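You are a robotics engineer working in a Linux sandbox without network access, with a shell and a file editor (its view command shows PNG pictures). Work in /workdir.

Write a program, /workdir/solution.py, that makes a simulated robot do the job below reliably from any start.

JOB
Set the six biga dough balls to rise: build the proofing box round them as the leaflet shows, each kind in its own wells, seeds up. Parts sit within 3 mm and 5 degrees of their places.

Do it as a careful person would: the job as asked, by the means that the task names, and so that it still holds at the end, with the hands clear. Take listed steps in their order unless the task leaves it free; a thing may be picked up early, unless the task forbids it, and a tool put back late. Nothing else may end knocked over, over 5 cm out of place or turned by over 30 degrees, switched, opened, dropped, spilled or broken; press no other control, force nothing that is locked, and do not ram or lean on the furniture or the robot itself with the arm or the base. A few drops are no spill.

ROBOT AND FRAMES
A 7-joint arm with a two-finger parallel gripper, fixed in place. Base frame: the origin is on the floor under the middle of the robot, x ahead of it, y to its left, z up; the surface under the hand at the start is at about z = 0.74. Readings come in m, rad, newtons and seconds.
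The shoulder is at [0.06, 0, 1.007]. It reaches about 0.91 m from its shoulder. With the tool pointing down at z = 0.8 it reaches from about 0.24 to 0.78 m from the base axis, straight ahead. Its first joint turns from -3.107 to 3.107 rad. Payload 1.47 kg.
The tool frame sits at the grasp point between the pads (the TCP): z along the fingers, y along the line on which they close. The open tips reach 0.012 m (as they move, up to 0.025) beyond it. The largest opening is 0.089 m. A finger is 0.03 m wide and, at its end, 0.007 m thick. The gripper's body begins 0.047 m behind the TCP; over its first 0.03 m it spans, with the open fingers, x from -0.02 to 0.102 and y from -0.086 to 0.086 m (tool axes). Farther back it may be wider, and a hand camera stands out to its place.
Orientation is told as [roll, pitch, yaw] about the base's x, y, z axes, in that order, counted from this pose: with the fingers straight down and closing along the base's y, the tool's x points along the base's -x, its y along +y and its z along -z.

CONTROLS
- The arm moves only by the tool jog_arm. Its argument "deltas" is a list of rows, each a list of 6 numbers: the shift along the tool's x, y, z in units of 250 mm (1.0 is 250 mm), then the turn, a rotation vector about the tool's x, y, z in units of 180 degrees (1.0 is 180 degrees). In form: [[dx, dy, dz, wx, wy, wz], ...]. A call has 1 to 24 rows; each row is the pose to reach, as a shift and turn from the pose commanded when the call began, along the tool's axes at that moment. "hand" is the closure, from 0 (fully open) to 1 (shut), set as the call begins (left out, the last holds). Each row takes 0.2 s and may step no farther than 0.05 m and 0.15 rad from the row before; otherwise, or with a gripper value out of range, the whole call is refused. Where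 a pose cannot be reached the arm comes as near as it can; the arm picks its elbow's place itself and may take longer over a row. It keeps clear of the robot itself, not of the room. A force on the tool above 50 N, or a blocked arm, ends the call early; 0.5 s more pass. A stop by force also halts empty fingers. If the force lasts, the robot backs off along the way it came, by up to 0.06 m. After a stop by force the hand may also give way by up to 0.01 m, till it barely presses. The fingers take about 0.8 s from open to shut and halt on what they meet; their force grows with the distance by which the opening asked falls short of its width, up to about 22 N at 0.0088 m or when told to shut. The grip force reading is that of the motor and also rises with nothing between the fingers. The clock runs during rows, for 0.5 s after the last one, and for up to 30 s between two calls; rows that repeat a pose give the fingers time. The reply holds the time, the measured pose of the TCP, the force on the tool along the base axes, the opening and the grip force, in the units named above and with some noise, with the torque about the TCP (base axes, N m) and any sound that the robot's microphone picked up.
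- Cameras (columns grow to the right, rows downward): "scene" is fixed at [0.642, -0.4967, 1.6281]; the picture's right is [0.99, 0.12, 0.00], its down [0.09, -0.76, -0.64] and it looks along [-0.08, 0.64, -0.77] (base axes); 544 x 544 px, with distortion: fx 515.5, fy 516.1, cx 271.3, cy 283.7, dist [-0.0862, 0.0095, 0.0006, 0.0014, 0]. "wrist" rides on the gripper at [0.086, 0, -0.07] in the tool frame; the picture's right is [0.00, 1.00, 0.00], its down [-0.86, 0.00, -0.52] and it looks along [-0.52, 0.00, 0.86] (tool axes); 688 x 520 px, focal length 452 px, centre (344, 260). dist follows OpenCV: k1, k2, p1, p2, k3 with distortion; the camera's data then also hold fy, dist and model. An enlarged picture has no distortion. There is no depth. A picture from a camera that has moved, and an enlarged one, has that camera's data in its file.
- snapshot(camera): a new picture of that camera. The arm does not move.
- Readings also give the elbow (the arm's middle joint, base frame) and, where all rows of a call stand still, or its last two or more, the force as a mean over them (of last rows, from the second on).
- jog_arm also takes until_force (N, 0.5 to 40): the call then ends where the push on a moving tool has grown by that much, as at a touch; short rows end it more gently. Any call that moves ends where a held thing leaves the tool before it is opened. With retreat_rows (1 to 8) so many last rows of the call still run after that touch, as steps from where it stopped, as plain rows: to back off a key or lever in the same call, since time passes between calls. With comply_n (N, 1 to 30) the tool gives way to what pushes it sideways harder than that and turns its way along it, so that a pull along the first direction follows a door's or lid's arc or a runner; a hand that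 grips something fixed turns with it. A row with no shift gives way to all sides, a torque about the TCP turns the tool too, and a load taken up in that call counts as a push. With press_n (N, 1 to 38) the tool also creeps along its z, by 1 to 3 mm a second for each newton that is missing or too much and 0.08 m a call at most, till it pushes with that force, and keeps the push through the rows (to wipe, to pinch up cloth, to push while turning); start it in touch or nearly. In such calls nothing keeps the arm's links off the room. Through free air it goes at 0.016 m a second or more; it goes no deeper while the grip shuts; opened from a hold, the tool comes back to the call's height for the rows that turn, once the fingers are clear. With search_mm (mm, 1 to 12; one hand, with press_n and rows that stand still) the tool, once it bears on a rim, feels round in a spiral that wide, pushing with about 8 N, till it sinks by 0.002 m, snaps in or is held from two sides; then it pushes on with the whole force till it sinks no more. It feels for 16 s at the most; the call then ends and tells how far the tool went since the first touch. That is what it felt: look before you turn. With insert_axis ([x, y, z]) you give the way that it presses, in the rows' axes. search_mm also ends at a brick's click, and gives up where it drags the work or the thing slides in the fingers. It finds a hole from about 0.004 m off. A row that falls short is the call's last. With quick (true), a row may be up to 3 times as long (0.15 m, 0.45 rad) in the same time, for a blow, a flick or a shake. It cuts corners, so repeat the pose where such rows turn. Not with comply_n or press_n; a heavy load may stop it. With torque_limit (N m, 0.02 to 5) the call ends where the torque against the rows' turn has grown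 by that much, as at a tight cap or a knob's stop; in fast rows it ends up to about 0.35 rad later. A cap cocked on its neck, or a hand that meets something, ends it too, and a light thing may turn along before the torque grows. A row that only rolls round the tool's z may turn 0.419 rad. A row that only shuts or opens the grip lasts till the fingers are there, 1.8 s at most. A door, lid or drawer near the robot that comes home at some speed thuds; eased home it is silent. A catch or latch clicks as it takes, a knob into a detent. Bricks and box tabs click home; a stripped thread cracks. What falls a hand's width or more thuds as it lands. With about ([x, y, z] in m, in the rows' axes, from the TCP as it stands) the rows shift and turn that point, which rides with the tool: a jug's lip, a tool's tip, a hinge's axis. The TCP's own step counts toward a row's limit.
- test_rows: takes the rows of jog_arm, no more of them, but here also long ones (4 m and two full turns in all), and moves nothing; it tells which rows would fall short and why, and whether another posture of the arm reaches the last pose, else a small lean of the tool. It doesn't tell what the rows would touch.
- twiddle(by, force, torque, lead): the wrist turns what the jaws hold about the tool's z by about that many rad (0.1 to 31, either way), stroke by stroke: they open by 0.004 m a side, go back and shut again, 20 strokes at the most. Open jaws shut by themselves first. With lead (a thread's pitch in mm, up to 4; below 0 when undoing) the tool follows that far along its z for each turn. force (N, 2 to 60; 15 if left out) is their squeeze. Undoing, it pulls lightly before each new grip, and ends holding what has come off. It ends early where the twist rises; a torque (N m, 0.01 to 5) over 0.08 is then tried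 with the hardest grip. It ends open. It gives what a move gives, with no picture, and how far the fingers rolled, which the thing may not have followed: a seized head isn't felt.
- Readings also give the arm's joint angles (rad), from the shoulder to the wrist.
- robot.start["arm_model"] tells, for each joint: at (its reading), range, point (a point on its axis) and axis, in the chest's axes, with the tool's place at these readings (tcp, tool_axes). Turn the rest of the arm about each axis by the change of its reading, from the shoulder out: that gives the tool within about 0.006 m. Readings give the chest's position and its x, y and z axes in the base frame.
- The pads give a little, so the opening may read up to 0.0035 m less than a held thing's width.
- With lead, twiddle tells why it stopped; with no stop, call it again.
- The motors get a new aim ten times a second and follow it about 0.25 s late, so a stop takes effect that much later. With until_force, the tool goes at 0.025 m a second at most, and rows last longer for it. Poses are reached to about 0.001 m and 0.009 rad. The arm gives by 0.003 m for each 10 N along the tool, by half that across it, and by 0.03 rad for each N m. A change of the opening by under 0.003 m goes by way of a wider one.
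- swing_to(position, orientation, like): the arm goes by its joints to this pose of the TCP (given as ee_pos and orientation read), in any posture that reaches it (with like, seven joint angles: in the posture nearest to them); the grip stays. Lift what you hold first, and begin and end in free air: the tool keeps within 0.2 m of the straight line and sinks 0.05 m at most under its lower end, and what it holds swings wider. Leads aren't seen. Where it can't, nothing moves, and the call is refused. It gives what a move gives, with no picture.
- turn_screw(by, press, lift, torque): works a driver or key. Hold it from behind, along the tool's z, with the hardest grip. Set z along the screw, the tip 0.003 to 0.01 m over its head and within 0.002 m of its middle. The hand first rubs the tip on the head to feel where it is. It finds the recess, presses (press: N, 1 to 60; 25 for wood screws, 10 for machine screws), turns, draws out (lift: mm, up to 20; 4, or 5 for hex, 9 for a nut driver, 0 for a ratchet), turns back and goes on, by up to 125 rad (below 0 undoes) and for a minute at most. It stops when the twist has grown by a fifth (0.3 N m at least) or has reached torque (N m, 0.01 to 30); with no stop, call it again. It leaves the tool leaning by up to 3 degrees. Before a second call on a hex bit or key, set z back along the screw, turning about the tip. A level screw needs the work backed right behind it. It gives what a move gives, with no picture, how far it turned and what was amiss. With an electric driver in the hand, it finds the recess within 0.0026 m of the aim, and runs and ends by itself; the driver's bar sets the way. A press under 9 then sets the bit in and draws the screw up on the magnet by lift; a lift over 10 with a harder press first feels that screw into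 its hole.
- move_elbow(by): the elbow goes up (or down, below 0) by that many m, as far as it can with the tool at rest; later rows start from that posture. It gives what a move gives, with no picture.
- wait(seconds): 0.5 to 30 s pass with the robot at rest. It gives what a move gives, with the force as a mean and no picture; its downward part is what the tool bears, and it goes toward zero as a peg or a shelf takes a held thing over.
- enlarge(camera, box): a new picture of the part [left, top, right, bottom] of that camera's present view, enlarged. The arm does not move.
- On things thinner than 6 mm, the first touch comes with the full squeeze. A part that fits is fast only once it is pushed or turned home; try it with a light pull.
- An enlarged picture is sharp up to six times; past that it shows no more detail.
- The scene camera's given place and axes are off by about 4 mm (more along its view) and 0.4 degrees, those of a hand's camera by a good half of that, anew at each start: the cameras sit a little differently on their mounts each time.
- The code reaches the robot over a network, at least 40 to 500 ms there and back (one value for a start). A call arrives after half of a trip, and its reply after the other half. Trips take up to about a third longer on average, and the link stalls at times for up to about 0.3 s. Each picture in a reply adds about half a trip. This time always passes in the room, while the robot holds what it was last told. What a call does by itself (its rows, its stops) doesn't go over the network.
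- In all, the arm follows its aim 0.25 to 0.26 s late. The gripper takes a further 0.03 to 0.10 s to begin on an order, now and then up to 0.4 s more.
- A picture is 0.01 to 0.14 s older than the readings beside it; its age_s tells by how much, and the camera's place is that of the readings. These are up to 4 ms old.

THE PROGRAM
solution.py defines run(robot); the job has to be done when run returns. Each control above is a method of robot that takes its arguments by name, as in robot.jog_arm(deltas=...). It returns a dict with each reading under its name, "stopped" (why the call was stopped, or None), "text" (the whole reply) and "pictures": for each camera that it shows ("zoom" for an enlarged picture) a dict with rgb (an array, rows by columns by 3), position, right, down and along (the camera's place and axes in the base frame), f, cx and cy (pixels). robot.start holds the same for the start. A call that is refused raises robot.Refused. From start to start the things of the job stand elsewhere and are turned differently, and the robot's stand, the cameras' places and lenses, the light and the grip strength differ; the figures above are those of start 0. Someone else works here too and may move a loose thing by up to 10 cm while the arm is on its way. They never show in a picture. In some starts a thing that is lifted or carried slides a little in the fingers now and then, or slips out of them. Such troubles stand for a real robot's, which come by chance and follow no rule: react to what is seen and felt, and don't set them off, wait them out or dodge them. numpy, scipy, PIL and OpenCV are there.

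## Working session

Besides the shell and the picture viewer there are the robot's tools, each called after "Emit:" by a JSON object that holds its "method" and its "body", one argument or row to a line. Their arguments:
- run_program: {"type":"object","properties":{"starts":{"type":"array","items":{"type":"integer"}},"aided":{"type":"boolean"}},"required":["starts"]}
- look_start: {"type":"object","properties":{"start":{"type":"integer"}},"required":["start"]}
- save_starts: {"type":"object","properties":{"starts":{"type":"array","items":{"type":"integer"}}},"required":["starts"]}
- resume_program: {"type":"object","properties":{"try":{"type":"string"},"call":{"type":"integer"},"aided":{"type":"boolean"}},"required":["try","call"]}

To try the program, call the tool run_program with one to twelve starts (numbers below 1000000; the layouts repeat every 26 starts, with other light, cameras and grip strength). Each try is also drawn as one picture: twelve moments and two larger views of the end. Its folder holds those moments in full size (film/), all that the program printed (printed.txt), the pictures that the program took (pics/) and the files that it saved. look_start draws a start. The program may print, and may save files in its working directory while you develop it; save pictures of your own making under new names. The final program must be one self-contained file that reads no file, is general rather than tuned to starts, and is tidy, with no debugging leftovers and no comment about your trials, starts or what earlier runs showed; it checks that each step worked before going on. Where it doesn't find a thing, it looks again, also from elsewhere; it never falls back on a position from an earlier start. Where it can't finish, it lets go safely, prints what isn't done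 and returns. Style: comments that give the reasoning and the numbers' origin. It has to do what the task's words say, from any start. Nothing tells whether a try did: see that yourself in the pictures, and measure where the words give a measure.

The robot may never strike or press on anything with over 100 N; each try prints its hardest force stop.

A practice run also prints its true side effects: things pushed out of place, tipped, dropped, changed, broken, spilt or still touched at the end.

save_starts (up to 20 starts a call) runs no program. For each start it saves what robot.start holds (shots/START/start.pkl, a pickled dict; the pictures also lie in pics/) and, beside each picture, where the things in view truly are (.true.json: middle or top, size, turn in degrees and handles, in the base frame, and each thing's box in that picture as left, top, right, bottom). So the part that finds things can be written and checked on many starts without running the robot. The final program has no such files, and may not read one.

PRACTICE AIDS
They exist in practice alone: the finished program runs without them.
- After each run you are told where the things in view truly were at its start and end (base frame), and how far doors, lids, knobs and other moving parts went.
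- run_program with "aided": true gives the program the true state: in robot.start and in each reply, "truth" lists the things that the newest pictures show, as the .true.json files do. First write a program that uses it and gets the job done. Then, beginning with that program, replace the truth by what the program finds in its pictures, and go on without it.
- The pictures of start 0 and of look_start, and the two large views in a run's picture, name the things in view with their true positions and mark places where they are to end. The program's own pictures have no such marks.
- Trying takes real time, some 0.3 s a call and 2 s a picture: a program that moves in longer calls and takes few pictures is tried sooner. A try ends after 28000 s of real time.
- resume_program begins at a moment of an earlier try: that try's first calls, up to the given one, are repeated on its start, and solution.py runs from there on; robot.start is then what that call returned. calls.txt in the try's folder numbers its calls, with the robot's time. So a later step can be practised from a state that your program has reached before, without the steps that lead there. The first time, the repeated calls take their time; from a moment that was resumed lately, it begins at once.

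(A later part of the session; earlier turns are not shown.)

```bash
cd /workdir/dev; cat src/60_kinds.py src/70_cell.py
```

```text
# --------------------------------------------------------------------------------------
# Kinds of things, and how each is held
# --------------------------------------------------------------------------------------

class Grip:
    """A way to hold a part: the tool's pose in the part's frame, and the width held.

    The pads' middle line runs through point, and the tips end that far beyond it (mm).
    A hand that leans outward reaches farther, so a light part may be taken with the pads
    askew by some degrees; it turns flat to them as it comes free."""

    def __init__(self, point, beyond, width, yaw, pitch=0, roll=0, askew=0, cost=0.0):
        axes = tool_axes(yaw * DEG, pitch * DEG) @ turn((roll * DEG, 0, 0))
        self.width, self.cost = width * MM, cost + bool(askew) + abs(askew) / 10
        depth = beyond * MM - tip_depth(self.width)
        self.tool = pose(np.array(point) * MM + depth * axes[:, 2], axes)
        pivot = pose((0, 0, -depth))
        self.taking = self.tool @ pivot @ pose(axes=turn((askew * DEG, 0, 0))) @ inverse(pivot)
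        # The openings with which the fingers come and go; there is little room in the box.
        self.coming, self.going = self.width + 10 * MM, self.width + 4 * MM
        self.steepest = 58 * DEG            # leaning farther, the wrist comes near the table


def cross_grips(offsets, z, beyonds, width, askews):
    """Grips across a long part. offsets tell how far from its middle, towards the camera;
    the first is the best, as the camera then sees an end and the part hangs level."""
    return [Grip((-s * offset, 0, z), beyond, width, 90 - 90 * s, pitch, askew=askew,
                 cost=0.2 * (beyonds[0] - beyond) + abs(pitch) / 6 + abs(offset - offsets[0]) / 20)
            for offset, s, beyond, pitch, askew
            in itertools.product(offsets, (1, -1), beyonds, (0, 18, -18), askews)]


def rail_grips():
    """Those for a rail on its side only serve to roll it upright: see Job.right_rail."""
    grips = cross_grips((24, 50, -10), 14, (4, 2), 14, ASKEW)
    for yaw in (0, np.pi):
        frame = level(0, 0, 0, yaw) @ inverse(ON_SIDE)
        for grip in cross_grips((42, 60), 7, (4, 2), 20, ASKEW[:7]):
            grip.tool, grip.taking = frame @ grip.tool, frame @ grip.taking
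            grip.going, grip.steepest = grip.width + 12 * MM, 65 * DEG
            grips.append(grip)
    return grips


ASKEW = (0, 5, -5, 9, -9, 13, -13, 17, -17, 21, -21)

# Tints as ranges of log(red / green) and log(blue / green), both less the table's, and of
# how speckled the surface is. Measured on the parts, with a margin.
SPECK = 5.5 * MM            # the size of the dough's specks between the seeds
ANY = (-9, 9)
GREEN = ((-0.09, 0.08), (-0.1, 0.1), ANY)
PALE = ((0.09, 0.23), (0.11, 0.3), ANY)
STEELY = ((0.03, 0.23), (0.05, 0.33), ANY)      # steel also mirrors some of the table
WOODEN = ((0.24, 0.55), (-0.4, 0.03), ANY)
FLOURY = ((0.1, 0.5), (-0.3, 0.27), ANY)
BRICK_RED = ((0.57, 1), (-0.35, 0), ANY)
SKY_BLUE = ((-0.5, -0.08), (0.15, 0.55), ANY)
DOUGHY = ((0.1, 0.24), (0.02, 0.22), (-9, 0.04))
BLUE_SEEDS = ((0.09, 0.25), (0.11, 0.36), (0.07, 9))
BROWN_SEEDS = ((0.27, 0.65), (-0.18, 0.15), (0.07, 9))


class Kind:
    """What is known of a kind of thing; lengths are given in mm.

    count   how many there are
    face    the height at which its tint shows from above
    turns   how many turns about its z leave it the same
    entry   how deep it goes into its seat
    doubt   how far a picture may misjudge its distance when it is held
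    droop   how far its end may sink on the way, should it swing in the fingers
    levels  the heights over the table at which it may stand
    floor   the height at which it comes to lie if it falls into the box
    The slacks tell how far a picture may correct its pose at rest and in the hand (mm, mrad)."""

    def __init__(self, name, count, shape, tint, face, grips=(), turns=2, entry=0, doubt=0.7,
                 droop=0, levels=(0,), floor=None, rest_slack=(8, 8, 1, 2, 2, 80),
                 hand_slack=(4, 0.7, 3, 8, 60, 8)):
        self.name, self.count, self.shape, self.grips = name, count, shape, grips
        self.tint = tint
        self.face, self.entry, self.doubt, self.droop = np.array([face, entry, doubt, droop]) * MM
        self.levels, self.floor = TABLE + np.array(levels) * MM, floor and TABLE + floor * MM
        self.turns = [level(0, 0, 0, 2 * np.pi * k / turns) for k in range(turns)]
        self.rest_slack, self.hand_slack = np.array(rest_slack) * MM, np.array(hand_slack) * MM

    def proof(self, where):
        """The support that tells it from look-alikes."""
        if self.shape is BALL:
            return 0.45 if in_box(where) else 0.53
        # Lying down, so small a shape as the thermometer fits much by chance.
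        return 0.6 if self.shape is THERMOMETER and tilt_of(where) > 30 * DEG else 0.45


class Thing:
    def __init__(self, kind):
        self.kind, self.where = kind, np.eye(4)
        self.home = self.where              # where it last stood on the table
        self.lost = True                    # where is not to be trusted
        self.tumbled = False                # it has left the hand elsewhere than in its seat
        self.host = self.seat = None        # the thing that it has been set in, and its place there

    def rides_on(self, other):
        return self.host is not None and (self.host is other or self.host.rides_on(other))

    @property
    def cloud(self):
        return apply(self.where, self.kind.shape.cloud)


def ball_kind(name, tint):
    """Steep grips, through the ball's middle, serve to turn an overturned one up again."""
    holds = [(z, pitch, roll, cost) for pitch in (0, 12, 24, 30, 36, 45, -12, -24)
             for z, roll, cost in ((12, 0, 0), (16, 0, 0.3), (18.5, 0, 1), (18.5, 11, 1.3), (18.5, -11, 1.3))]
    holds += [(17.5, s * pitch, 0, 2) for pitch in range(45, 181, 10) for s in (1, -1)]
    grips = [Grip((0, 0, z), 3, 48, yaw, pitch, roll, cost=cost)
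             for yaw in range(0, 360, 15) for z, pitch, roll, cost in holds]
    return Kind(f"{name} dough ball", 2, BALL, tint, 26, grips, turns=24, levels=(6,), floor=48,
                rest_slack=(8, 8, 8, 0, 0, 0))


def thermometer_grips():
    """The head is held by its rim, leaning so that the camera sees the stem from the side.

    Where the head lies flat, on the block or on its face, only the pads' lower corners reach
    down to the rim. Held by its faces it cannot go into the lid, but it can be fetched from
    far out."""
    grips = []
    for yaw in range(0, 360, 15):
        heading = turn(UP * yaw * DEG)
        grips += [Grip((0, 0, 65), beyond, 42, yaw, -lean, cost=(11 - beyond) / 4)
                  for lean in (0, 15, 27, 36, 45, 54, 72, 90, 105, 120) for beyond in (11, 7)]
        for lean in (15, 27, 36, 45, 54):
            # The middle of the tips, with the corner 5 mm past the axis and 2 mm clear.
            out, up = 16 * np.cos(lean * DEG) - 5, 16 * np.sin(lean * DEG) + 2
            grips += [Grip(heading @ (out, 0, 58.5 + up), 0, 42, yaw, -lean, cost=2.5),
                      Grip(heading @ (out, 0, 71.8 - up), 0, 42, yaw, lean - 180, cost=2.5)]
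        for roll, askew in itertools.product((90, -90), (0, 12, -12, 22, -22, 32, -32)):
            grips.append(Grip(heading @ (0, 13 * np.sign(roll), 65), 8, 13, yaw, roll=roll,
                              askew=askew, cost=1))
    return grips


def pane_kind(name, shape):
    """The camera stands 86 mm out from the fingers and has to see the pane's end face. Grips
    nearer to the end, or leaning along the pane, reach farther where the stand is askew."""
    grips = [Grip((s * (from_end - shape.box[1, 0] / MM), 0, 92), 18, 5, 90 - 90 * s, pitch, cost=cost)
             for from_end, pitch, cost in ((72, 0, 0), (48, 0, 0.5), (48, -18, 1)) for s in (1, -1)]
    return Kind(name, 2, shape, SKY_BLUE, 94, grips, entry=98, levels=(8,),
                rest_slack=(8, 8, 1, 20, 4, 80))


K_BASE = Kind("proofing box base", 1, BASE, PALE, 20)
K_TILE = Kind("terracotta warming tile", 1, TILE, BRICK_RED, 14,
              cross_grips((0, 14, -14, 28, -28), 11, (7, 4), 54, ASKEW[:5]), entry=6, floor=22)
K_RAIL = Kind("wooden rail", 2, RAIL, WOODEN, 14, rail_grips(), entry=10, droop=15, floor=24)
K_PAN = Kind("roll pan", 1, PAN, PALE, 20,
             [Grip((x, s * 72, 9), 0, 2, yaw, cost=abs(x) / 30)
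              for x in (0, -30, 30) for s in (1, -1) for yaw in (0, 180)],
             droop=35, floor=40, hand_slack=(4, 1.5, 3, 60, 40, 15))
FLOURED = ball_kind("floured", DOUGHY)
POPPY = ball_kind("poppy seed", BLUE_SEEDS)
FLAX = ball_kind("flax seed", BROWN_SEEDS)
SEEDED = (POPPY, FLAX)
K_LONG = pane_kind("long side pane", LONG_PANE)
K_SHORT = pane_kind("short side pane", SHORT_PANE)
PANES = (K_LONG, K_SHORT)
K_LID = Kind("proofing box lid", 1, LID, SKY_BLUE, 13,
             [Grip((0, 0, 28), 10.5 - abs(pitch) / 6, 34.4, yaw, pitch,
                   cost=0.3 * (yaw % 180 == 0) + abs(pitch) / 10)
              for yaw in range(0, 360, 90) for pitch in (0, 18, -18)],
             entry=8, floor=116, hand_slack=(4, 1, 3, 20, 60, 60))
K_THERMOMETER = Kind("dial thermometer", 1, THERMOMETER, STEELY, 68, thermometer_grips(),
                     turns=24, entry=58.5, doubt=3, levels=(-47, 6.5), floor=76,
                     rest_slack=(8, 8, 4, 150, 150, 150), hand_slack=(4, 1, 4, 40, 150, 40))
K_RACK = Kind("pane stand", 1, RACK, None, 32)      # hidden by the panes, and told by them
K_BLOCK = Kind("thermometer block", 1, BLOCK, WOODEN, 45, turns=4)
K_BOARD = Kind("floured board", 1, BOARD, FLOURY, 12)
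K_LEAFLET = Kind("leaflet", 1, LEAFLET, PALE, 10, turns=1)

# The order in which things are looked for: those found first rule out look-alikes.
KINDS = (K_BASE, K_PAN, K_LID, K_TILE, K_LEAFLET, K_LONG, K_SHORT, K_RACK, K_RAIL,
         POPPY, FLAX, FLOURED, K_BOARD, K_BLOCK, K_THERMOMETER)


# --------------------------------------------------------------------------------------
# Getting about without touching anything
# --------------------------------------------------------------------------------------

CAMERA_AT = np.array([0.086, 0, -0.07])    # the hand's camera in the tool frame
CAMERA_LEAN = 31.1 * DEG                   # between its line of sight and the fingers
OVERHEAD = 15 * MM                         # room kept over the tallest part on the way


def looking_at(target, reach, yaw, pitch=CAMERA_LEAN):
    """The tool's pose that puts target in the middle of the picture."""
    axes = tool_axes(yaw, pitch)
    sight = axes @ np.array([-np.sin(CAMERA_LEAN), 0, np.cos(CAMERA_LEAN)])
    return pose(np.asarray(target) - reach * sight - axes @ CAMERA_AT, axes)


def backed(tool, by):
    return shifted(tool, -by * tool[:3, 2])


def lean_of(tool):
    return np.arccos(np.clip(-tool[2, 2], -1, 1))


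def box_corners(boxes):
    pick = np.array(list(itertools.product((0, 1), repeat=3)))
    return boxes[:, pick, (0, 1, 2)].reshape(-1, 3)


def box_distance(points, boxes):
    """The least distance between any point and any box."""
    outside = np.maximum(boxes[:, :1] - points, points - boxes[:, 1:])
    return np.sqrt(np.square(np.maximum(outside, 0)).sum(2).min(initial=1.0))


class Cell:
    """The arm, its camera, and what is known to stand on the table."""

    def __init__(self, robot):
        self.robot, self.arm, self.lens = robot, Arm(robot), Lens()
        self.things = [Thing(kind) for kind in KINDS for _ in range(kind.count)]
        self.held = self.in_hand = None     # the thing held, and its pose in the tool frame
        self.table = np.zeros((0, 2))       # points at which the table has been seen bare
        self.walls = np.zeros((0, 3))       # each row times (x, y, 1) is the distance from one

    def picture(self):
        view = View({**self.arm.reading, **self.robot.snapshot(camera="wrist")}, "wrist", self.lens)
        if self.held:
            view.load = [(self.held.kind.shape, view.tool @ self.in_hand)]
        return view

    def others(self, thing):
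        return [t for t in self.things if t is not thing and t is not self.held]

    def obstacles(self, besides=None, near=None):
        cloud = np.vstack([np.zeros((0, 3))] + [t.cloud for t in self.others(besides)])
        return cloud if near is None else cloud[np.hypot(*(cloud - near[:3, 3]).T[:2]) < 0.35]

    def from_walls(self, points):
        return (points[:, :2] @ self.walls[:, :2].T + self.walls[:, 2]).min(1, initial=1.0)

    def room(self, tool, gap, cloud, laden=False):
        """How far the hand, and what it holds if laden, is from table, walls and cloud."""
        boxes = hand_boxes(gap)
        corners = apply(tool, box_corners(boxes))
        near = ((cloud > corners.min(0) - 0.03) & (cloud < corners.max(0) + 0.03)).all(1)
        least = min(corners[:, 2].min() - TABLE, self.from_walls(corners).min(),
                    box_distance(apply(inverse(tool), cloud[near]), boxes))
        if laden and self.held:
            shape, where = self.held.kind.shape, tool @ self.in_hand
            least = min(least, self.from_walls(apply(where, shape.corners)).min(),
                        box_distance(apply(inverse(where), cloud), shape.box[None]))
        return least

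    def ceiling(self):
        """The height above which there is nothing but the leaflet."""
        tops = [(t.kind.shape.corners @ t.where[2, :3]).max() + t.where[2, 3] for t in self.things
                if t.kind is not K_LEAFLET and t is not self.held]
        return max(tops + [TABLE + POST_TOP * MM]) + OVERHEAD

    def aloft(self, tool, gap, laden):
        """The pose from which the hand can travel: over a load, or back along the fingers."""
        lowest = apply(tool, box_corners(hand_boxes(gap)))[:, 2].min()
        if laden and self.held:
            load = apply(tool @ self.in_hand, self.held.kind.shape.corners)
            lowest = min(lowest, load[:, 2].min() - self.held.kind.droop)
        short = max(self.ceiling() - lowest, 0)
        aside = np.zeros(2) if laden and self.held else tool[:2, 2] / tool[2, 2]
        way = np.r_[aside / max(np.linalg.norm(aside) / 0.7, 1), 1]
        return self.arm.within_reach(shifted(tool, short * way)) if short else tool

    def goes_straight(self, start, goal):
        """Large parts are carried level and in a line; the joints' own way is surer otherwise."""
        return self.held is not None and max(lean_of(start), lean_of(goal)) < 10 * DEG

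    def leg(self, start, goal):
        """Poses on the way from start to goal."""
        first, last = self.arm.posture(start), self.arm.posture(goal)
        if last is None:
            return None
        first = self.arm.joints if first is None else first
        shares = np.linspace(0, 1, int(np.abs(last - first).max() / 0.15) + 6)[1:-1]
        poses = [self.arm.forward(first + s * (last - first))[0] for s in shares]
        if self.goes_straight(start, goal):
            for s, p in zip(shares, poses):
                p[:3, 3] = start[:3, 3] + s * (goal[:3, 3] - start[:3, 3])
        return poses

    def rise(self):
        """Lifts the hand over all parts and, by a wall or the leaflet, draws it away from that."""
        arm, cloud = self.arm, self.obstacles()
        up = self.aloft(arm.aim, arm.gap, True)
        if distance(up, arm.aim) > 2 * MM:
            arm.move(up, step=0.025)

        def room(tool):
            return self.room(tool, arm.gap if self.held else FULL_GAP, cloud, True)

        if room(up) < 11 * MM:
            around = [shifted(up, (*way, 0.01)) for way in circle(0.045, sides=12)]
            arm.move(max([up] + [p for p in around if arm.posture(p) is not None], key=room))

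    def travel(self, goal):
        """Goes to a pose aloft: directly, or by a point higher up and nearer to the robot."""
        self.rise()
        start, cloud = self.arm.aim, self.obstacles()
        (a, _), (b, _) = self.arm.bearing(start[:3, 3]), self.arm.bearing(goal[:3, 3])
        routes = [[goal]] + [[raised(start, up), raised(goal, up), goal] for up in (0.03, 0.07)]
        for radius, up, p in itertools.product((0.45, 0.36), (0.04, 0.12), (goal, start)):
            z = max(start[2, 3], goal[2, 3]) + up
            via = pose(self.arm.pivots[0] * (1, 1, 0) + turn(UP * (a + b) / 2) @ (radius, 0, z),
                       tool_axes(yaw_of(p)))
            routes.append([via, goal])
        for route in routes:
            legs = [self.leg(*ends) for ends in zip([start] + route, route)]
            if all(leg is not None and all(self.room(p, self.arm.gap, cloud, True) > 10 * MM
                                           for p in leg) for leg in legs):
                for leg, p in zip(legs, route):
                    try:
                        if self.goes_straight(self.arm.aim, p):
                            self.arm.move(p, spin=self.arm.spin_to(p))
                        else:
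                            self.arm.swing(p)
                    except self.robot.Refused:      # the robot found no way of its own
                        note("REFUSED", self.arm.joints, self.arm.posture(p))
                        self.arm.move(*leg, p)
                return
        raise Trouble("no free way for the hand")

    def look_at(self, target, reach, heading=None, pitch=CAMERA_LEAN):
        """Takes a picture of target, as nearly from the wanted side and slant as there is room."""
        arm, cloud = self.arm, self.obstacles()
        self.rise()
        if not self.held and arm.asked_gap < FULL_GAP - 3 * MM:
            arm.set_gap(FULL_GAP)
        heading = yaw_of(arm.aim) if heading is None else heading
        tips = np.arange(-3, 2) * 0.25
        if self.held and self.held.kind.shape.radius > 0.06:
            pitch, tips = 0, (0, 0.12, -0.12)       # a large part would twist out of a tilted hand
        changes = sorted(itertools.product(np.arange(-8, 8) * np.pi / 8, tips),
                         key=lambda c: abs(c[0]) + 3 * abs(c[1]))
        for turned, tipped in changes:
            tool = looking_at(target, reach, heading + turned, pitch + tipped)
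            tool = raised(tool, self.aloft(tool, arm.gap, True)[2, 3] - tool[2, 3])
            if arm.posture(tool) is not None and self.room(tool, arm.gap, cloud, True) > 25 * MM:
                self.travel(tool)
                return self.picture()
        raise Trouble("no place to look from")
```

```bash
cd /workdir/dev; cat src/65_find.py; cat x_run.py; cat st.py; cat t95.py
```

```text
# --------------------------------------------------------------------------------------
# Finding things
# --------------------------------------------------------------------------------------

CELL = 4 * MM               # the grid of the maps that show the table from above


def likeness(view, tint, scale):
    """From 0 to 1, how well each pixel fits a tint; scale is in pixels per metre."""
    hues, specks = view.hues - view.lens.cast, 0
    if tint[2] != ANY:
        grey = view.log[..., 1]
        specks = blurred(np.minimum(grey - despeckled(grey, SPECK * scale), 0.3), 3 * MM * scale)
        hues = blurred(hues, 2 * MM * scale)
    match = np.prod([np.clip(np.minimum(value - low, high - value) / 0.04 + 0.5, 0, 1)
                     * np.ones_like(view.free, np.float32)
                     for value, (low, high) in zip((hues[..., 0], hues[..., 1], specks), tint)], 0)
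    # Floured dough is the brightest thing on the table; where it is overexposed, it has no hue.
    return np.maximum(match, (view.rgb.max(2) > 248) & (tint is DOUGHY))


class Overhead:
    """A part of the table as seen from straight above, pieced together from views."""

    def __init__(self, views, outline):
        """outline holds points on the table; things are looked for within their hull."""
        self.views, self.corner = views, outline.min(0) - 0.1
        self.size = tuple(int(side / CELL) for side in outline.max(0) + 0.1 - self.corner)
        self.within = self.region(outline)

    def region(self, outline):
        mask = np.zeros(self.size[::-1], np.uint8)
        return cv2.fillConvexPoly(mask, cv2.convexHull(self.cells(outline)), 1)

    def cells(self, points):
        return ((points[..., :2] - self.corner) / CELL).round().astype(np.int32)

    def place(self, column, row):
        return self.corner + CELL * np.array([column, row]).T

    def bare_table(self):
        """Points at which the views show the table's green; stray green elsewhere is left out."""
        green = cv2.erode(np.uint8(self.map(GREEN, TABLE) > 0.2), np.ones((3, 3), np.uint8))
        _, patch = cv2.connectedComponents(cv2.dilate(green, np.ones((21, 21), np.uint8)))
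        if not green.any():
            raise Trouble("the table is not seen")
        return self.place(*np.nonzero(green & (patch == np.bincount(patch[green > 0]).argmax()))[::-1])

    def map(self, tint, z, known=()):
        """+0.5 where the views show the tint at height z, -0.5 where not, 0 where unseen.

        Pixels that show a known thing count against the tint, but only a little, as that
        thing may be hiding the one looked for."""
        total = 0
        cells = np.array([[CELL, 0, self.corner[0]], [0, CELL, self.corner[1]], [0, 0, z], [0, 0, 1]])
        for view in self.views:
            taken = view.cover([*known, *view.load])
            match = likeness(view, tint, view.focal[0] / (view.eye[2] - z)) * (1 - taken) - 0.5
            weight = view.free * (1 - np.float32(0.8) * taken)
            lens = np.vstack([np.c_[np.diag(view.focal), view.centre], (0, 0, 1)])
            total += cv2.warpPerspective(np.dstack([match * weight, weight]).astype(np.float32),
                                         lens @ inverse(view.camera)[:3] @ cells, self.size,
                                         flags=cv2.INTER_LINEAR | cv2.WARP_INVERSE_MAP)
        return total[..., 0] / np.maximum(total[..., 1], 0.2)

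    def sightings(self, kind, z, known, most, within):
        """(score, pose) where the kind's footprint has its tint and the surroundings do not."""
        tinted = self.map(kind.tint, z + kind.face, known)
        radius = np.hypot(*kind.shape.corners.T[:2]).max()
        half = int(radius / CELL) + 5
        yaws = np.arange(0, 2 * np.pi / len(kind.turns), max(2 * CELL / radius, 4 * DEG))
        scores = []
        for yaw in yaws:
            inside = np.zeros((2 * half + 1,) * 2, np.uint8)
            for solid in kind.shape.solids:
                flat = apply(level(0, 0, 0, yaw), solid.corners)[:, :2] / CELL + half
                cv2.fillConvexPoly(inside, cv2.convexHull((16 * flat).astype(np.int32)), 1, shift=4)
            around = cv2.dilate(inside, np.ones((7, 7), np.uint8)) - inside
            if kind is K_THERMOMETER:       # lying down, its head fills only the middle
                inside = cv2.erode(inside, np.ones((5, 5), np.uint8))
            kernel = np.float32(inside / inside.sum() - around / around.sum())
            scores.append(cv2.filter2D(tinted, -1, kernel, borderType=cv2.BORDER_CONSTANT))
        best, which, found = np.max(scores, 0) * within, np.argmax(scores, 0), []
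        while len(found) < most and best.max() > 0.1:
            row, column = np.unravel_index(best.argmax(), best.shape)
            found.append((best.max(), level(*self.place(column, row), z, yaws[which[row, column]])))
            span = np.maximum(0.9 * kind.shape.box[1, :2], 0.02)
            spent = apply(found[-1][1], [(*span * c, 0) for c in CORNERS])
            cv2.fillConvexPoly(best, self.cells(spent), 0)
        return found

    def identify(self, kind, figure, known, count, box, tumbled):
        """The poses of up to count things of a kind, with the shape figure, the surest first.

        known lists the (shape, pose) of other things. With box, the base's pose, they are
        also looked for in the box."""
        carrier = {BALL: BOARD, THERMOMETER: BLOCK}.get(kind.shape)
        shapes = (LONG_PANE, SHORT_PANE) if kind in PANES else (kind.shape,)
        twins = [p for p in known if p[0] in shapes]
        areas = [(z, self.within, [p for p in known if p[0] is not carrier]) for z in kind.levels]
        if tumbled and kind in (K_TILE, K_RAIL):        # pan, lid and board are about as high
            areas.append((kind.floor, self.within, twins))
        elif box is not None and kind.floor:
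            areas.append((kind.floor, self.region(apply(box, BASE.corners)), twins))
        rests = [np.eye(4)] + [ON_SIDE] * (tumbled and kind is K_RAIL)
        spare = 10 if kind is FLOURED else 2        # flour and steel have the same tint
        matches = [(tinted, pin_down(kind, figure, where @ rest, self.views, known))
                   for z, within, masks in areas
                   for tinted, where in self.sightings(kind, z, masks, count + spare, within)
                   for rest in rests]
        found = []
        for tinted, match in sorted(matches, key=lambda m: -m[0] - 2 * m[1].support):
            note("   cand", kind.name, tinted, match.support, match.where[:3, 3] / MM, tilt_of(match.where) / DEG)
            if match.support > kind.proof(match.where) \
                    and all(distance(match.where, w) > 0.03 for w in found) \
                    and all(distance(match.where, w) > 0.02 for _, w in twins):
                found.append(match.where)
        return found[:count]


def thermometer_rests(x, y, z=TABLE):
    """The ways in which the thermometer can lie on a surface with its head over a point: on
    its rim and its stem's tip, on its rim alone, and on its face."""
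    for tilt, height, headings in ((72, 22, 24), (90, 21, 24), (180, 6.5, 1)):
        for k in range(headings):
            axes = turn(UP * 2 * np.pi * k / headings) @ turn((0, tilt * DEG, 0))
            yield pose(np.array([x, y, z + height * MM]) - axes @ THERMOMETER_HEAD, axes)


def lies_over(where):
    """Whether a thing lies on its side, rather than standing on either end."""
    return abs(where[2, 2]) < 0.8


def locate_thermometer(where, views, hiding):
    """The height of its head tells whether it lies on the table or the lid, or stands in its block."""
    x, y, z = apply(where, THERMOMETER_HEAD)
    rests = thermometer_rests(x, y, TABLE if z < TABLE + 0.1 else TABLE + LID_TOP * MM)
    if 0.05 < z - TABLE < 0.1:
        rests, hiding = [level(x, y, TABLE + 6.5 * MM)], hiding + [(BLOCK, level(x, y, TABLE))]
    tried = [search(THERMOMETER, rest, views[-3:], (14 * MM, 14 * MM, 0), hiding, finest=2 * MM)
             for rest in rests]
    fits = [fit(THERMOMETER, t.where, views, np.r_[3, 3, 2, lies_over(t.where) * np.r_[40, 40, 150]] * MM,
                3 * MM, hiding, pose(apply(t.where, THERMOMETER_HEAD)))
            for t in sorted(tried, key=lambda t: -t.support)[:6]]
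    return max(fits, key=lambda f: f.support)


def pin_down(kind, figure, where, views, hiding):
    """Matches a kind's edges to the views, from a sighting that may be a centimetre off."""
    views = [view for view in views if view.shows(apply(where, kind.shape.corners)).mean() > 0.2]
    if not views:
        return Fit(where, 0, 0)
    if kind.shape is BALL:
        return locate_ball(where, views, (14 * MM, 14 * MM, 6 * MM), hiding)
    if kind is K_THERMOMETER:
        return locate_thermometer(where, views, hiding)
    # What has fallen into the box may lie across its ridges.
    slack = kind.rest_slack * (2, 2, 1, 0, 0, 1) + in_box(where) * np.array([0, 0, 5, 100, 100, 0]) * MM
    if kind is K_LEAFLET and where[:2, 1] @ where[:2, 3] < 0:       # it faces the robot
        where = where @ level(0, 0, 0, np.pi)
    if kind in PANES or kind is K_LEAFLET:
        # These stand tall, so their tint hardly tells where they end.
        where, spans = levelled(where), (0.04 if kind in PANES else 0.12, 0.004, 0)
        for reach in (10 * MM,) if kind in PANES else (40 * MM, 15 * MM):
            where = fit(kind.shape, where, views, slack * (0, 1, 0, 0, 0, 1), reach, hiding, where).where
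        where = search(kind.shape, where, views, spans, hiding, where[:3, :3], 2 * MM).where
    for reach in np.array((12, 8, 4) if in_box(where) else (5, 3) if kind in PANES else (12, 4)) * MM:
        found = fit(figure, where, views, slack, reach, hiding, levelled(where))
        where = found.where
    return found




def run(robot):
    robot = Spy(robot)
    try: job(robot)
    except Exception: print(traceback.format_exc()[-500:])
    dump()
def job(robot):
    c = Job(robot); first = 0
    if robot.start['clock'] > 1:
        first = resume(c)
    else:
        c.persist(c.get_ready)
        print('lost', [t.kind.name for t in c.things if t.lost])
    LOG.append(('lens', c.lens.fix))
    try:
        for n, step in list(enumerate(STEPS))[first:LAST]:
            if n in SKIP: continue
            note('=====', n, step[0].name, 'after call', robot.n); save(c, n); robot.limit = robot.n + 320
            c.step(*step)
        save(c, LAST); print('DONE', robot.n)
    except Trouble as t:
        print('GIVE UP at', n, t)
    robot.limit = 1e9
    c.stand_back()
LAST = 16; SKIP = ()
import sys,pickle,glob,types,numpy as np,time
sys.path.insert(0,'/workdir/dev')
import S
from S import *
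S.note=lambda *a:None
np.set_printoptions(suppress=True,linewidth=200,precision=2)
def restore(c, st):
    a = c.arm; a.rest, a.rest_tool, a.pivots, a.axes, a.limits = st["model"]
    c.lens.fix, c.lens.cast, c.table = st['fix'], st['cast'], st['table'].astype(float); c.walls = st.get('walls', c.walls); c.drawn = st.get('drawn', 0); c.arm.aim = st['aim']; c.arm.asked_gap = st['asked']
    for t, (k, w, h, si, lost) in zip(c.things, st['things']):
        assert k==t.kind.name
        t.home = w; t.where, t.host, t.seat, t.lost = w, c.things[h] if h >= 0 else None, STEPS[si[0]][2] if si else None, lost
s0=pickle.load(open(glob.glob('/workdir/shots/*/start.pkl')[0],'rb'))
def cell(d,k=0):
    st=[e[1] for e in pickle.load(open(d+'/log.pkl','rb')) if e[0]=='state'][k]
    c=Job(types.SimpleNamespace(start=s0)); restore(c,st); return c
def layouts(k=0):
    seen=set()
    for d in sorted(glob.glob('/workdir/runs/0*'))[::-1]:
        n=int(d.split('start')[1].split('_')[0])%26
        if n in seen: continue
        try: c=cell(d,k)
        except Exception as e: continue
        seen.add(n); yield n,d,c
from st import *
for n,d,c in layouts(1):
    lid=c.one(K_LID); rail=c.one(K_RAIL); t0=time.time()
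    if lid.lost or rail.host: continue
    rail.where=rail.where@ON_SIDE
    knob = apply(lid.where, UP * KNOB_TOP * MM)
    edge = pose((0, RAIL.box[0, 1], 0))
    on_edge = edge @ pose(axes=turn((27 * DEG, 0, 0))) @ inverse(edge)
    places = [level(*knob, yaw * DEG) @ on_edge for yaw in range(0, 360, 15)]
    g=c.choose_grip(rail,rail.where,places)
    r=None
    if g:
        cost,p=c.best_place(rail,inverse(g.tool),g,places)
        up=level(*knob,yaw_of(p)); g2=c.choose_grip(rail,up,[c.one(K_BASE).where@STEPS[1][2]])
        r=(round(cost,1),c.arm.posture(p@g.tool),c.room(p@g.tool,g.going,c.obstacles(rail))/MM,bool(g2),sum(c.best_place(rail,inverse(g.tool),g,[q])[1] is not None for q in places))
    print(n,'r %.2f'%c.arm.bearing(knob)[1],r,'%.0fs'%(time.time()-t0),flush=True)
```

```bash
cd /workdir/dev; cat src/40_parts.py; cat x_debug.py; cat build.py; ls ../runs | tail -30
```

```text
# Sizes in mm, measured on the parts with the hand's camera. Each part's origin is the
# middle of its underside, with x along its length.
CORNERS = ((1, 1), (-1, 1), (-1, -1), (1, -1))
PLATE_TOP, POST_TOP, LID_TOP, BAR_LEVEL = 20.0, 118.0, 123.0, 89.5


def mirrored(x, y):
    """A rectangle of the first quadrant, repeated in all four."""
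    return [(sx * np.array(x), sy * np.array(y)) for sx, sy in CORNERS]


def make_base():
    """Plate and posts. Each post has two slots between thin lips."""
    tops = (mirrored((109.5, 123), (79.5, 93))
            + mirrored((102.5, 109.5), (79.5, 82.3)) + mirrored((102.5, 109.5), (88.7, 93))
            + mirrored((109.5, 112.3), (72.5, 79.5)) + mirrored((118.7, 123), (72.5, 79.5)))
    solids = [block((-123.2, 123.2), (-93.2, 93.2), (0, PLATE_TOP), 1.3)]
    solids += [block(x, y, (PLATE_TOP, POST_TOP)) for x, y in tops]
    rim = [(102.5, 93), (102.5, 88.7), (109.5, 88.7), (109.5, 82.3), (102.5, 82.3),
           (102.5, 79.5), (109.5, 79.5), (109.5, 72.5), (112.3, 72.5), (112.3, 79.5),
           (118.7, 79.5), (118.7, 72.5), (123, 72.5), (123, 93)]
    marks = [marked(np.array(rim) * (sx, sy), POST_TOP, sx * sy) for sx, sy in CORNERS]
    seat = [(84.5, 38.5), (101, 38.5), (101, 61.5), (84.5, 61.5), (84.5, 57.7), (97, 57.7),
            (97, 42.3), (84.5, 42.3)]
    corner = [(61, 12), (65, 12), (65, 32), (45, 32), (45, 28), (61, 28)]
    for (rim, top), (sx, sy) in itertools.product(((seat, 29.7), (corner, 25.7)), CORNERS):
        marks.append(marked(np.array(rim) * (sx, sy), top, sx * sy))
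    return Shape(solids, (0.5, 0, 0.5), marks, outlined=1)


def make_pan():
    """A floor, a thin wall, and a ring round each well. The metal mirrors the room, so only
    the flat tops of wall and rings, which are always bright, are used as edges."""
    solids = [block((-101, 101), (-71, 71), (0, 3))]
    for s in (1, -1):
        solids += [block((-100, 100), (s * 71, s * 73), (0, 23.7)),
                   block((s * 101, s * 103), (-70, 70), (0, 23.7))]
    marks = []
    for out, sign in ((2.1, 1), (-0.1, -1)):
        for s in (1, -1):
            marks += [marked(s * np.array([(88, 71 + out), (-88, 71 + out)]), 23.7, sign, False),
                      marked(s * np.array([(101 + out, -58), (101 + out, 58)]), 23.7, sign, False)]
    for x, y in itertools.product((-WELL_X, 0, WELL_X), (-WELL_Y, WELL_Y)):
        solids.append(lathe([(28, 3), (28, 8.4)], 12, x, y))
        marks += [marked(circle(27.9, x, y), 8.4), marked(circle(25.9, x, y), 8.4, -1)]
    return Shape(solids, GREY, marks, outlined=0)


def make_pane(length):
    """The blue bars along the top and the sides; the glass between them can hardly be seen.

    Seen from above, only the lower ends and the dark seams between the bars tell where the
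    pane is lengthwise. They are short, so they are counted several times."""
    x, y = length / 2, (-2.5, 2.5)
    bars = [block((-x, x), y, (BAR_LEVEL, 98)), block((-x, 12 - x), y, (0, 98)), block((x - 12, x), y, (0, 98))]
    ends = [marked([(s * x, -2), (s * x, 2)], 0, s, False) for s in (1, -1)]
    seams = [marked([(at + 0.2 * s, -2), (at + 0.2 * s, 2)], 98, -s, False)
             for at in (x - 12, 12 - x) for s in (1, -1)]
    return Shape(bars, BLUE, 6 * ends, 3 * seams, bulk=[block((-x, x), (-1, 1), (0, 98))])


def make_lid():
    """The blue frame, with a bevel down to the glass, and the knob's pale top with its hole.
    A lip 9 mm deep under the frame drops into the box."""
    rings = [(np.array(CORNERS) * (x, y), z) for x, y, z in
             ((123.2, 93.1, 9), (123.2, 93.1, 13.75), (105, 75, 13.75), (103.4, 73.4, 13))]
    bars = [Solid(np.array([(*ring[k + j], z) for j in (-1, 0) for ring, z in rings]) * MM)
            for k in range(4)]
    knob = [marked(circle(17.1), KNOB_TOP), marked(circle(3.25), KNOB_TOP - 2, -1)]
    return Shape(bars, BLUE, shades=3 * knob, rough=0.4,
                 bulk=[block((-109, 109), (-79, 79), (0, 13)), lathe([(17.2, 13), (17.2, KNOB_TOP)])])


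WELL_X, WELL_Y, WELL_FLOOR, PAN_LEVEL, KNOB_TOP = 64.2, 33.0, 4.0, 40.0, 37.4
BASE, PAN, LID = make_base(), make_pan(), make_lid()
LONG_PANE, SHORT_PANE = make_pane(217), make_pane(157)
TILE = Shape([block((-60, 60), (-27, 27), (0, 17), 0.9)], (1, -1, 0), rough=0.3)
RAIL = Shape([block((-96, 96), (-7, 7), (0, 20), 0.6)], (1, 0, -1))
ON_SIDE = pose((0, 10 * MM, 7 * MM), turn((90 * DEG, 0, 0)))        # a rail that has fallen over
BALL = Shape([lathe([(15, 0), (21.4, 3.7), (24, 7.7), (24.7, 13.7), (24.7, 19.7), (23, 23.7),
                     (20.1, 27.7), (17.5, 30.7), (11, 33.8), (1, 35.5)], 48)], 0, rough=0.6)
THERMOMETER = Shape([lathe([(0.9, 0), (2.5, 2.3), (2.5, 58.5)], 16),
                     lathe([(19.6, 58.5), (21, 60), (21, 70.5), (19.2, 71.8)], 48)],
                    0, shades=[marked(circle(19.1), 71.8)])
THERMOMETER_HEAD = np.array([0, 0, 65]) * MM
BLOCK = Shape([block((-24, 24), (-24, 24), (0, 65))], (1, -1, 0))
RACK = Shape([block((-58, 58), (-76, 76), (0, 32))], (1, 0, -1), rough=1.5)
BOARD = Shape([block((-120, 120), (-77.5, 77.5), (0, 12))], (1, -1, 0))
LEAFLET = Shape([Solid(np.array([(x, y, z) for x in (-210, 210)
                                 for y, z in ((-96, 0), (38, 265), (96, 0))]) * MM)],
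                (1, -1, 1), spacing=8)

import pickle, time, traceback
LOG = []
def note(*a):
    def f(x):
        if isinstance(x, (np.ndarray, list, tuple)):
            try: return np.array2string(np.asarray(x, float), precision=2, suppress_small=True, separator=',').replace(' ', '')
            except Exception: return str(x)
        if isinstance(x, float): return '%.4g' % x
        return str(x)
    with open('log.txt', 'a') as o: o.write(' '.join(f(x) for x in a) + '\n')
SHAPES = {id(v): k for k, v in list(globals().items()) if isinstance(v, Shape)}
_fit = fit
def fit(shape, where, views, slack, *a, **k):
    r = _fit(shape, where, views, slack, *a, **k)
    fr = k.get('frame', a[2] if len(a) > 2 else None)
    fr = where if fr is None else fr
    d = inverse(fr) @ r.where @ inverse(where) @ fr
    if not QUIET:
        note('  fit', SHAPES.get(id(getattr(shape, 'parts', [[shape]])[0][0])), [getattr(v, 'n', -1) for v in views], 'd', d[:3, 3] / MM, turn_vector(d) / MM, 'sup %.2f %.2f' % (r.support, r.firm), 'at', r.where[:3, 3] / MM, '%.2f' % (yaw_of(r.where) / DEG))
        LOG.append(('fit', SHAPES.get(id(getattr(shape, 'parts', [[shape]])[0][0])), where, r.where, [getattr(v, 'n', -1) for v in views], views[0].lens.fix.copy(), r.support, fr, slack))
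    return r
_search = search
def search(shape, where, views, spans, *a, **k):
    r = _search(shape, where, views, spans, *a, **k)
    if not QUIET:
        note('  search', SHAPES.get(id(getattr(shape, 'parts', [[shape]])[0][0])), [getattr(v, 'n', -1) for v in views], 'd', (r.where - where)[:3, 3] / MM, 'sup %.2f %.2f' % (r.support, r.firm), 'at', r.where[:3, 3] / MM)
        LOG.append(('fit', SHAPES.get(id(getattr(shape, 'parts', [[shape]])[0][0])), where, r.where, [getattr(v, 'n', -1) for v in views], views[0].lens.fix.copy(), r.support, where, spans))
    return r
QUIET = False; WALL = {}; T0 = time.time()
class Spy:
    limit = 150
    def __init__(s, robot):
        s.r, s.n, s.start, s.Refused, s.truth = robot, 0, robot.start, robot.Refused, {}
        s.keep(robot.start)
        if 'arm_model' not in s.start: note('no arm model'); s.start = {**s.start, 'arm_model': MODEL}
    def keep(s, r):
        for t in r.get('truth', []): s.truth[(t['name'], tuple(np.round(t['centre'], 2)))] = t
    def __getattr__(s, name):
        def call(**k):
            s.n += 1
            if s.n > s.limit: raise SystemError('call limit')
            t0 = time.time(); r = getattr(s.r, name)(**k); s.keep(r); s.last = r
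            WALL[name] = WALL.get(name, 0) + time.time() - t0
            if name in ('snapshot', 'enlarge'): note('#%d' % s.n, name, k)
            else:
                o = {a: b for a, b in k.items() if a not in ('deltas', 'like', 'position', 'orientation')}
                extra = [l for l in r['text'].split('\n') if any(w in l.lower() for w in ('sound', 'heard', 'short', 'left the', 'thud', 'click'))]
                note('#%d' % s.n, '%.1f' % r['clock'], name, len(k.get('deltas', [])), o or '', np.array(r['ee_pos']) / MM, 'F', r['force'], r['moment'], 'gap %.1f/%.0fN' % (r['finger_gap'] / MM, r['gripper_force']), 'q3 %.2f' % r['joint angles'][2], (r['stopped'] or '')[:70], *extra)
            return r
        return call
_picture = Cell.picture
def picture(self, *a, **k):
    v = _picture(self, *a, **k); v.n = self.robot.n; v.truth = self.robot.last.get('truth')
    LOG.append(('view', v.n, v.tool, v.gap, v.truth))
    return v
Cell.picture = picture
def dump():
    pickle.dump(LOG, open('log.pkl', 'wb'))
def save(c, n):
    si = lambda t: [k for k, s in enumerate(STEPS) if s[2] is t.seat]
    st = dict(n=n, call=c.robot.n, clock=c.arm.reading['clock'], fix=c.lens.fix, cast=c.lens.cast, aim=c.arm.aim, asked=c.arm.asked_gap, table=c.table[::5].astype(np.float16), walls=c.walls, drawn=c.drawn, ee=c.robot.start['ee_pos'],
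              model=(c.arm.rest, c.arm.rest_tool, c.arm.pivots, c.arm.axes, c.arm.limits),
              things=[(t.kind.name, t.where, c.things.index(t.host) if t.host else -1, si(t), t.lost) for t in c.things])
    LOG.append(('state', st)); dump(); note('wall %.0f cpu %.0f' % (time.time() - T0, time.process_time()), *['%s %.0f' % x for x in WALL.items()])
def restore(c, st):
    a = c.arm; a.rest, a.rest_tool, a.pivots, a.axes, a.limits = st["model"]
    c.lens.fix, c.lens.cast, c.table = st['fix'], st['cast'], st['table'].astype(float); c.walls = st.get('walls', c.walls); c.drawn = st.get('drawn', 0); c.arm.aim = st['aim']; c.arm.asked_gap = st['asked']
    for t, (k, w, h, si, lost) in zip(c.things, st['things']):
        t.home = w; t.where, t.host, t.seat, t.lost = w, c.things[h] if h >= 0 else None, STEPS[si[0]][2] if si else None, lost
def resume(c):
    restore(c, STATE); c.robot.n = STATE['call'] - 1; c.robot.start = {**c.robot.start, 'ee_pos': STATE['ee']}
    return STATE['n']
import glob,sys
def build(extra=(),out='/workdir/solution.py',skip=()):
    fs=[f for f in sorted(glob.glob('/workdir/dev/src/*.py')) if not any(s in f for s in skip)]
    open(out,'w').write(''.join(open(f).read() for f in fs+list(extra)).rstrip('\n')+'\n')
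if __name__=='__main__':
    build(sys.argv[1:]); build((),'/workdir/dev/S.py')
033_start83
034_start211
034_start214
034_start215
034_start216
034_start217
034_start218
034_start219
034_start220
034_start221
034_start222
034_start224
034_start226
035_start15
035_start17
035_start19
035_start21
036_start15
036_start17
036_start19
037_start234
037_start235
037_start236
037_start239
037_start249
037_start251
037_start253
037_start255
037_start256
037_start258
```

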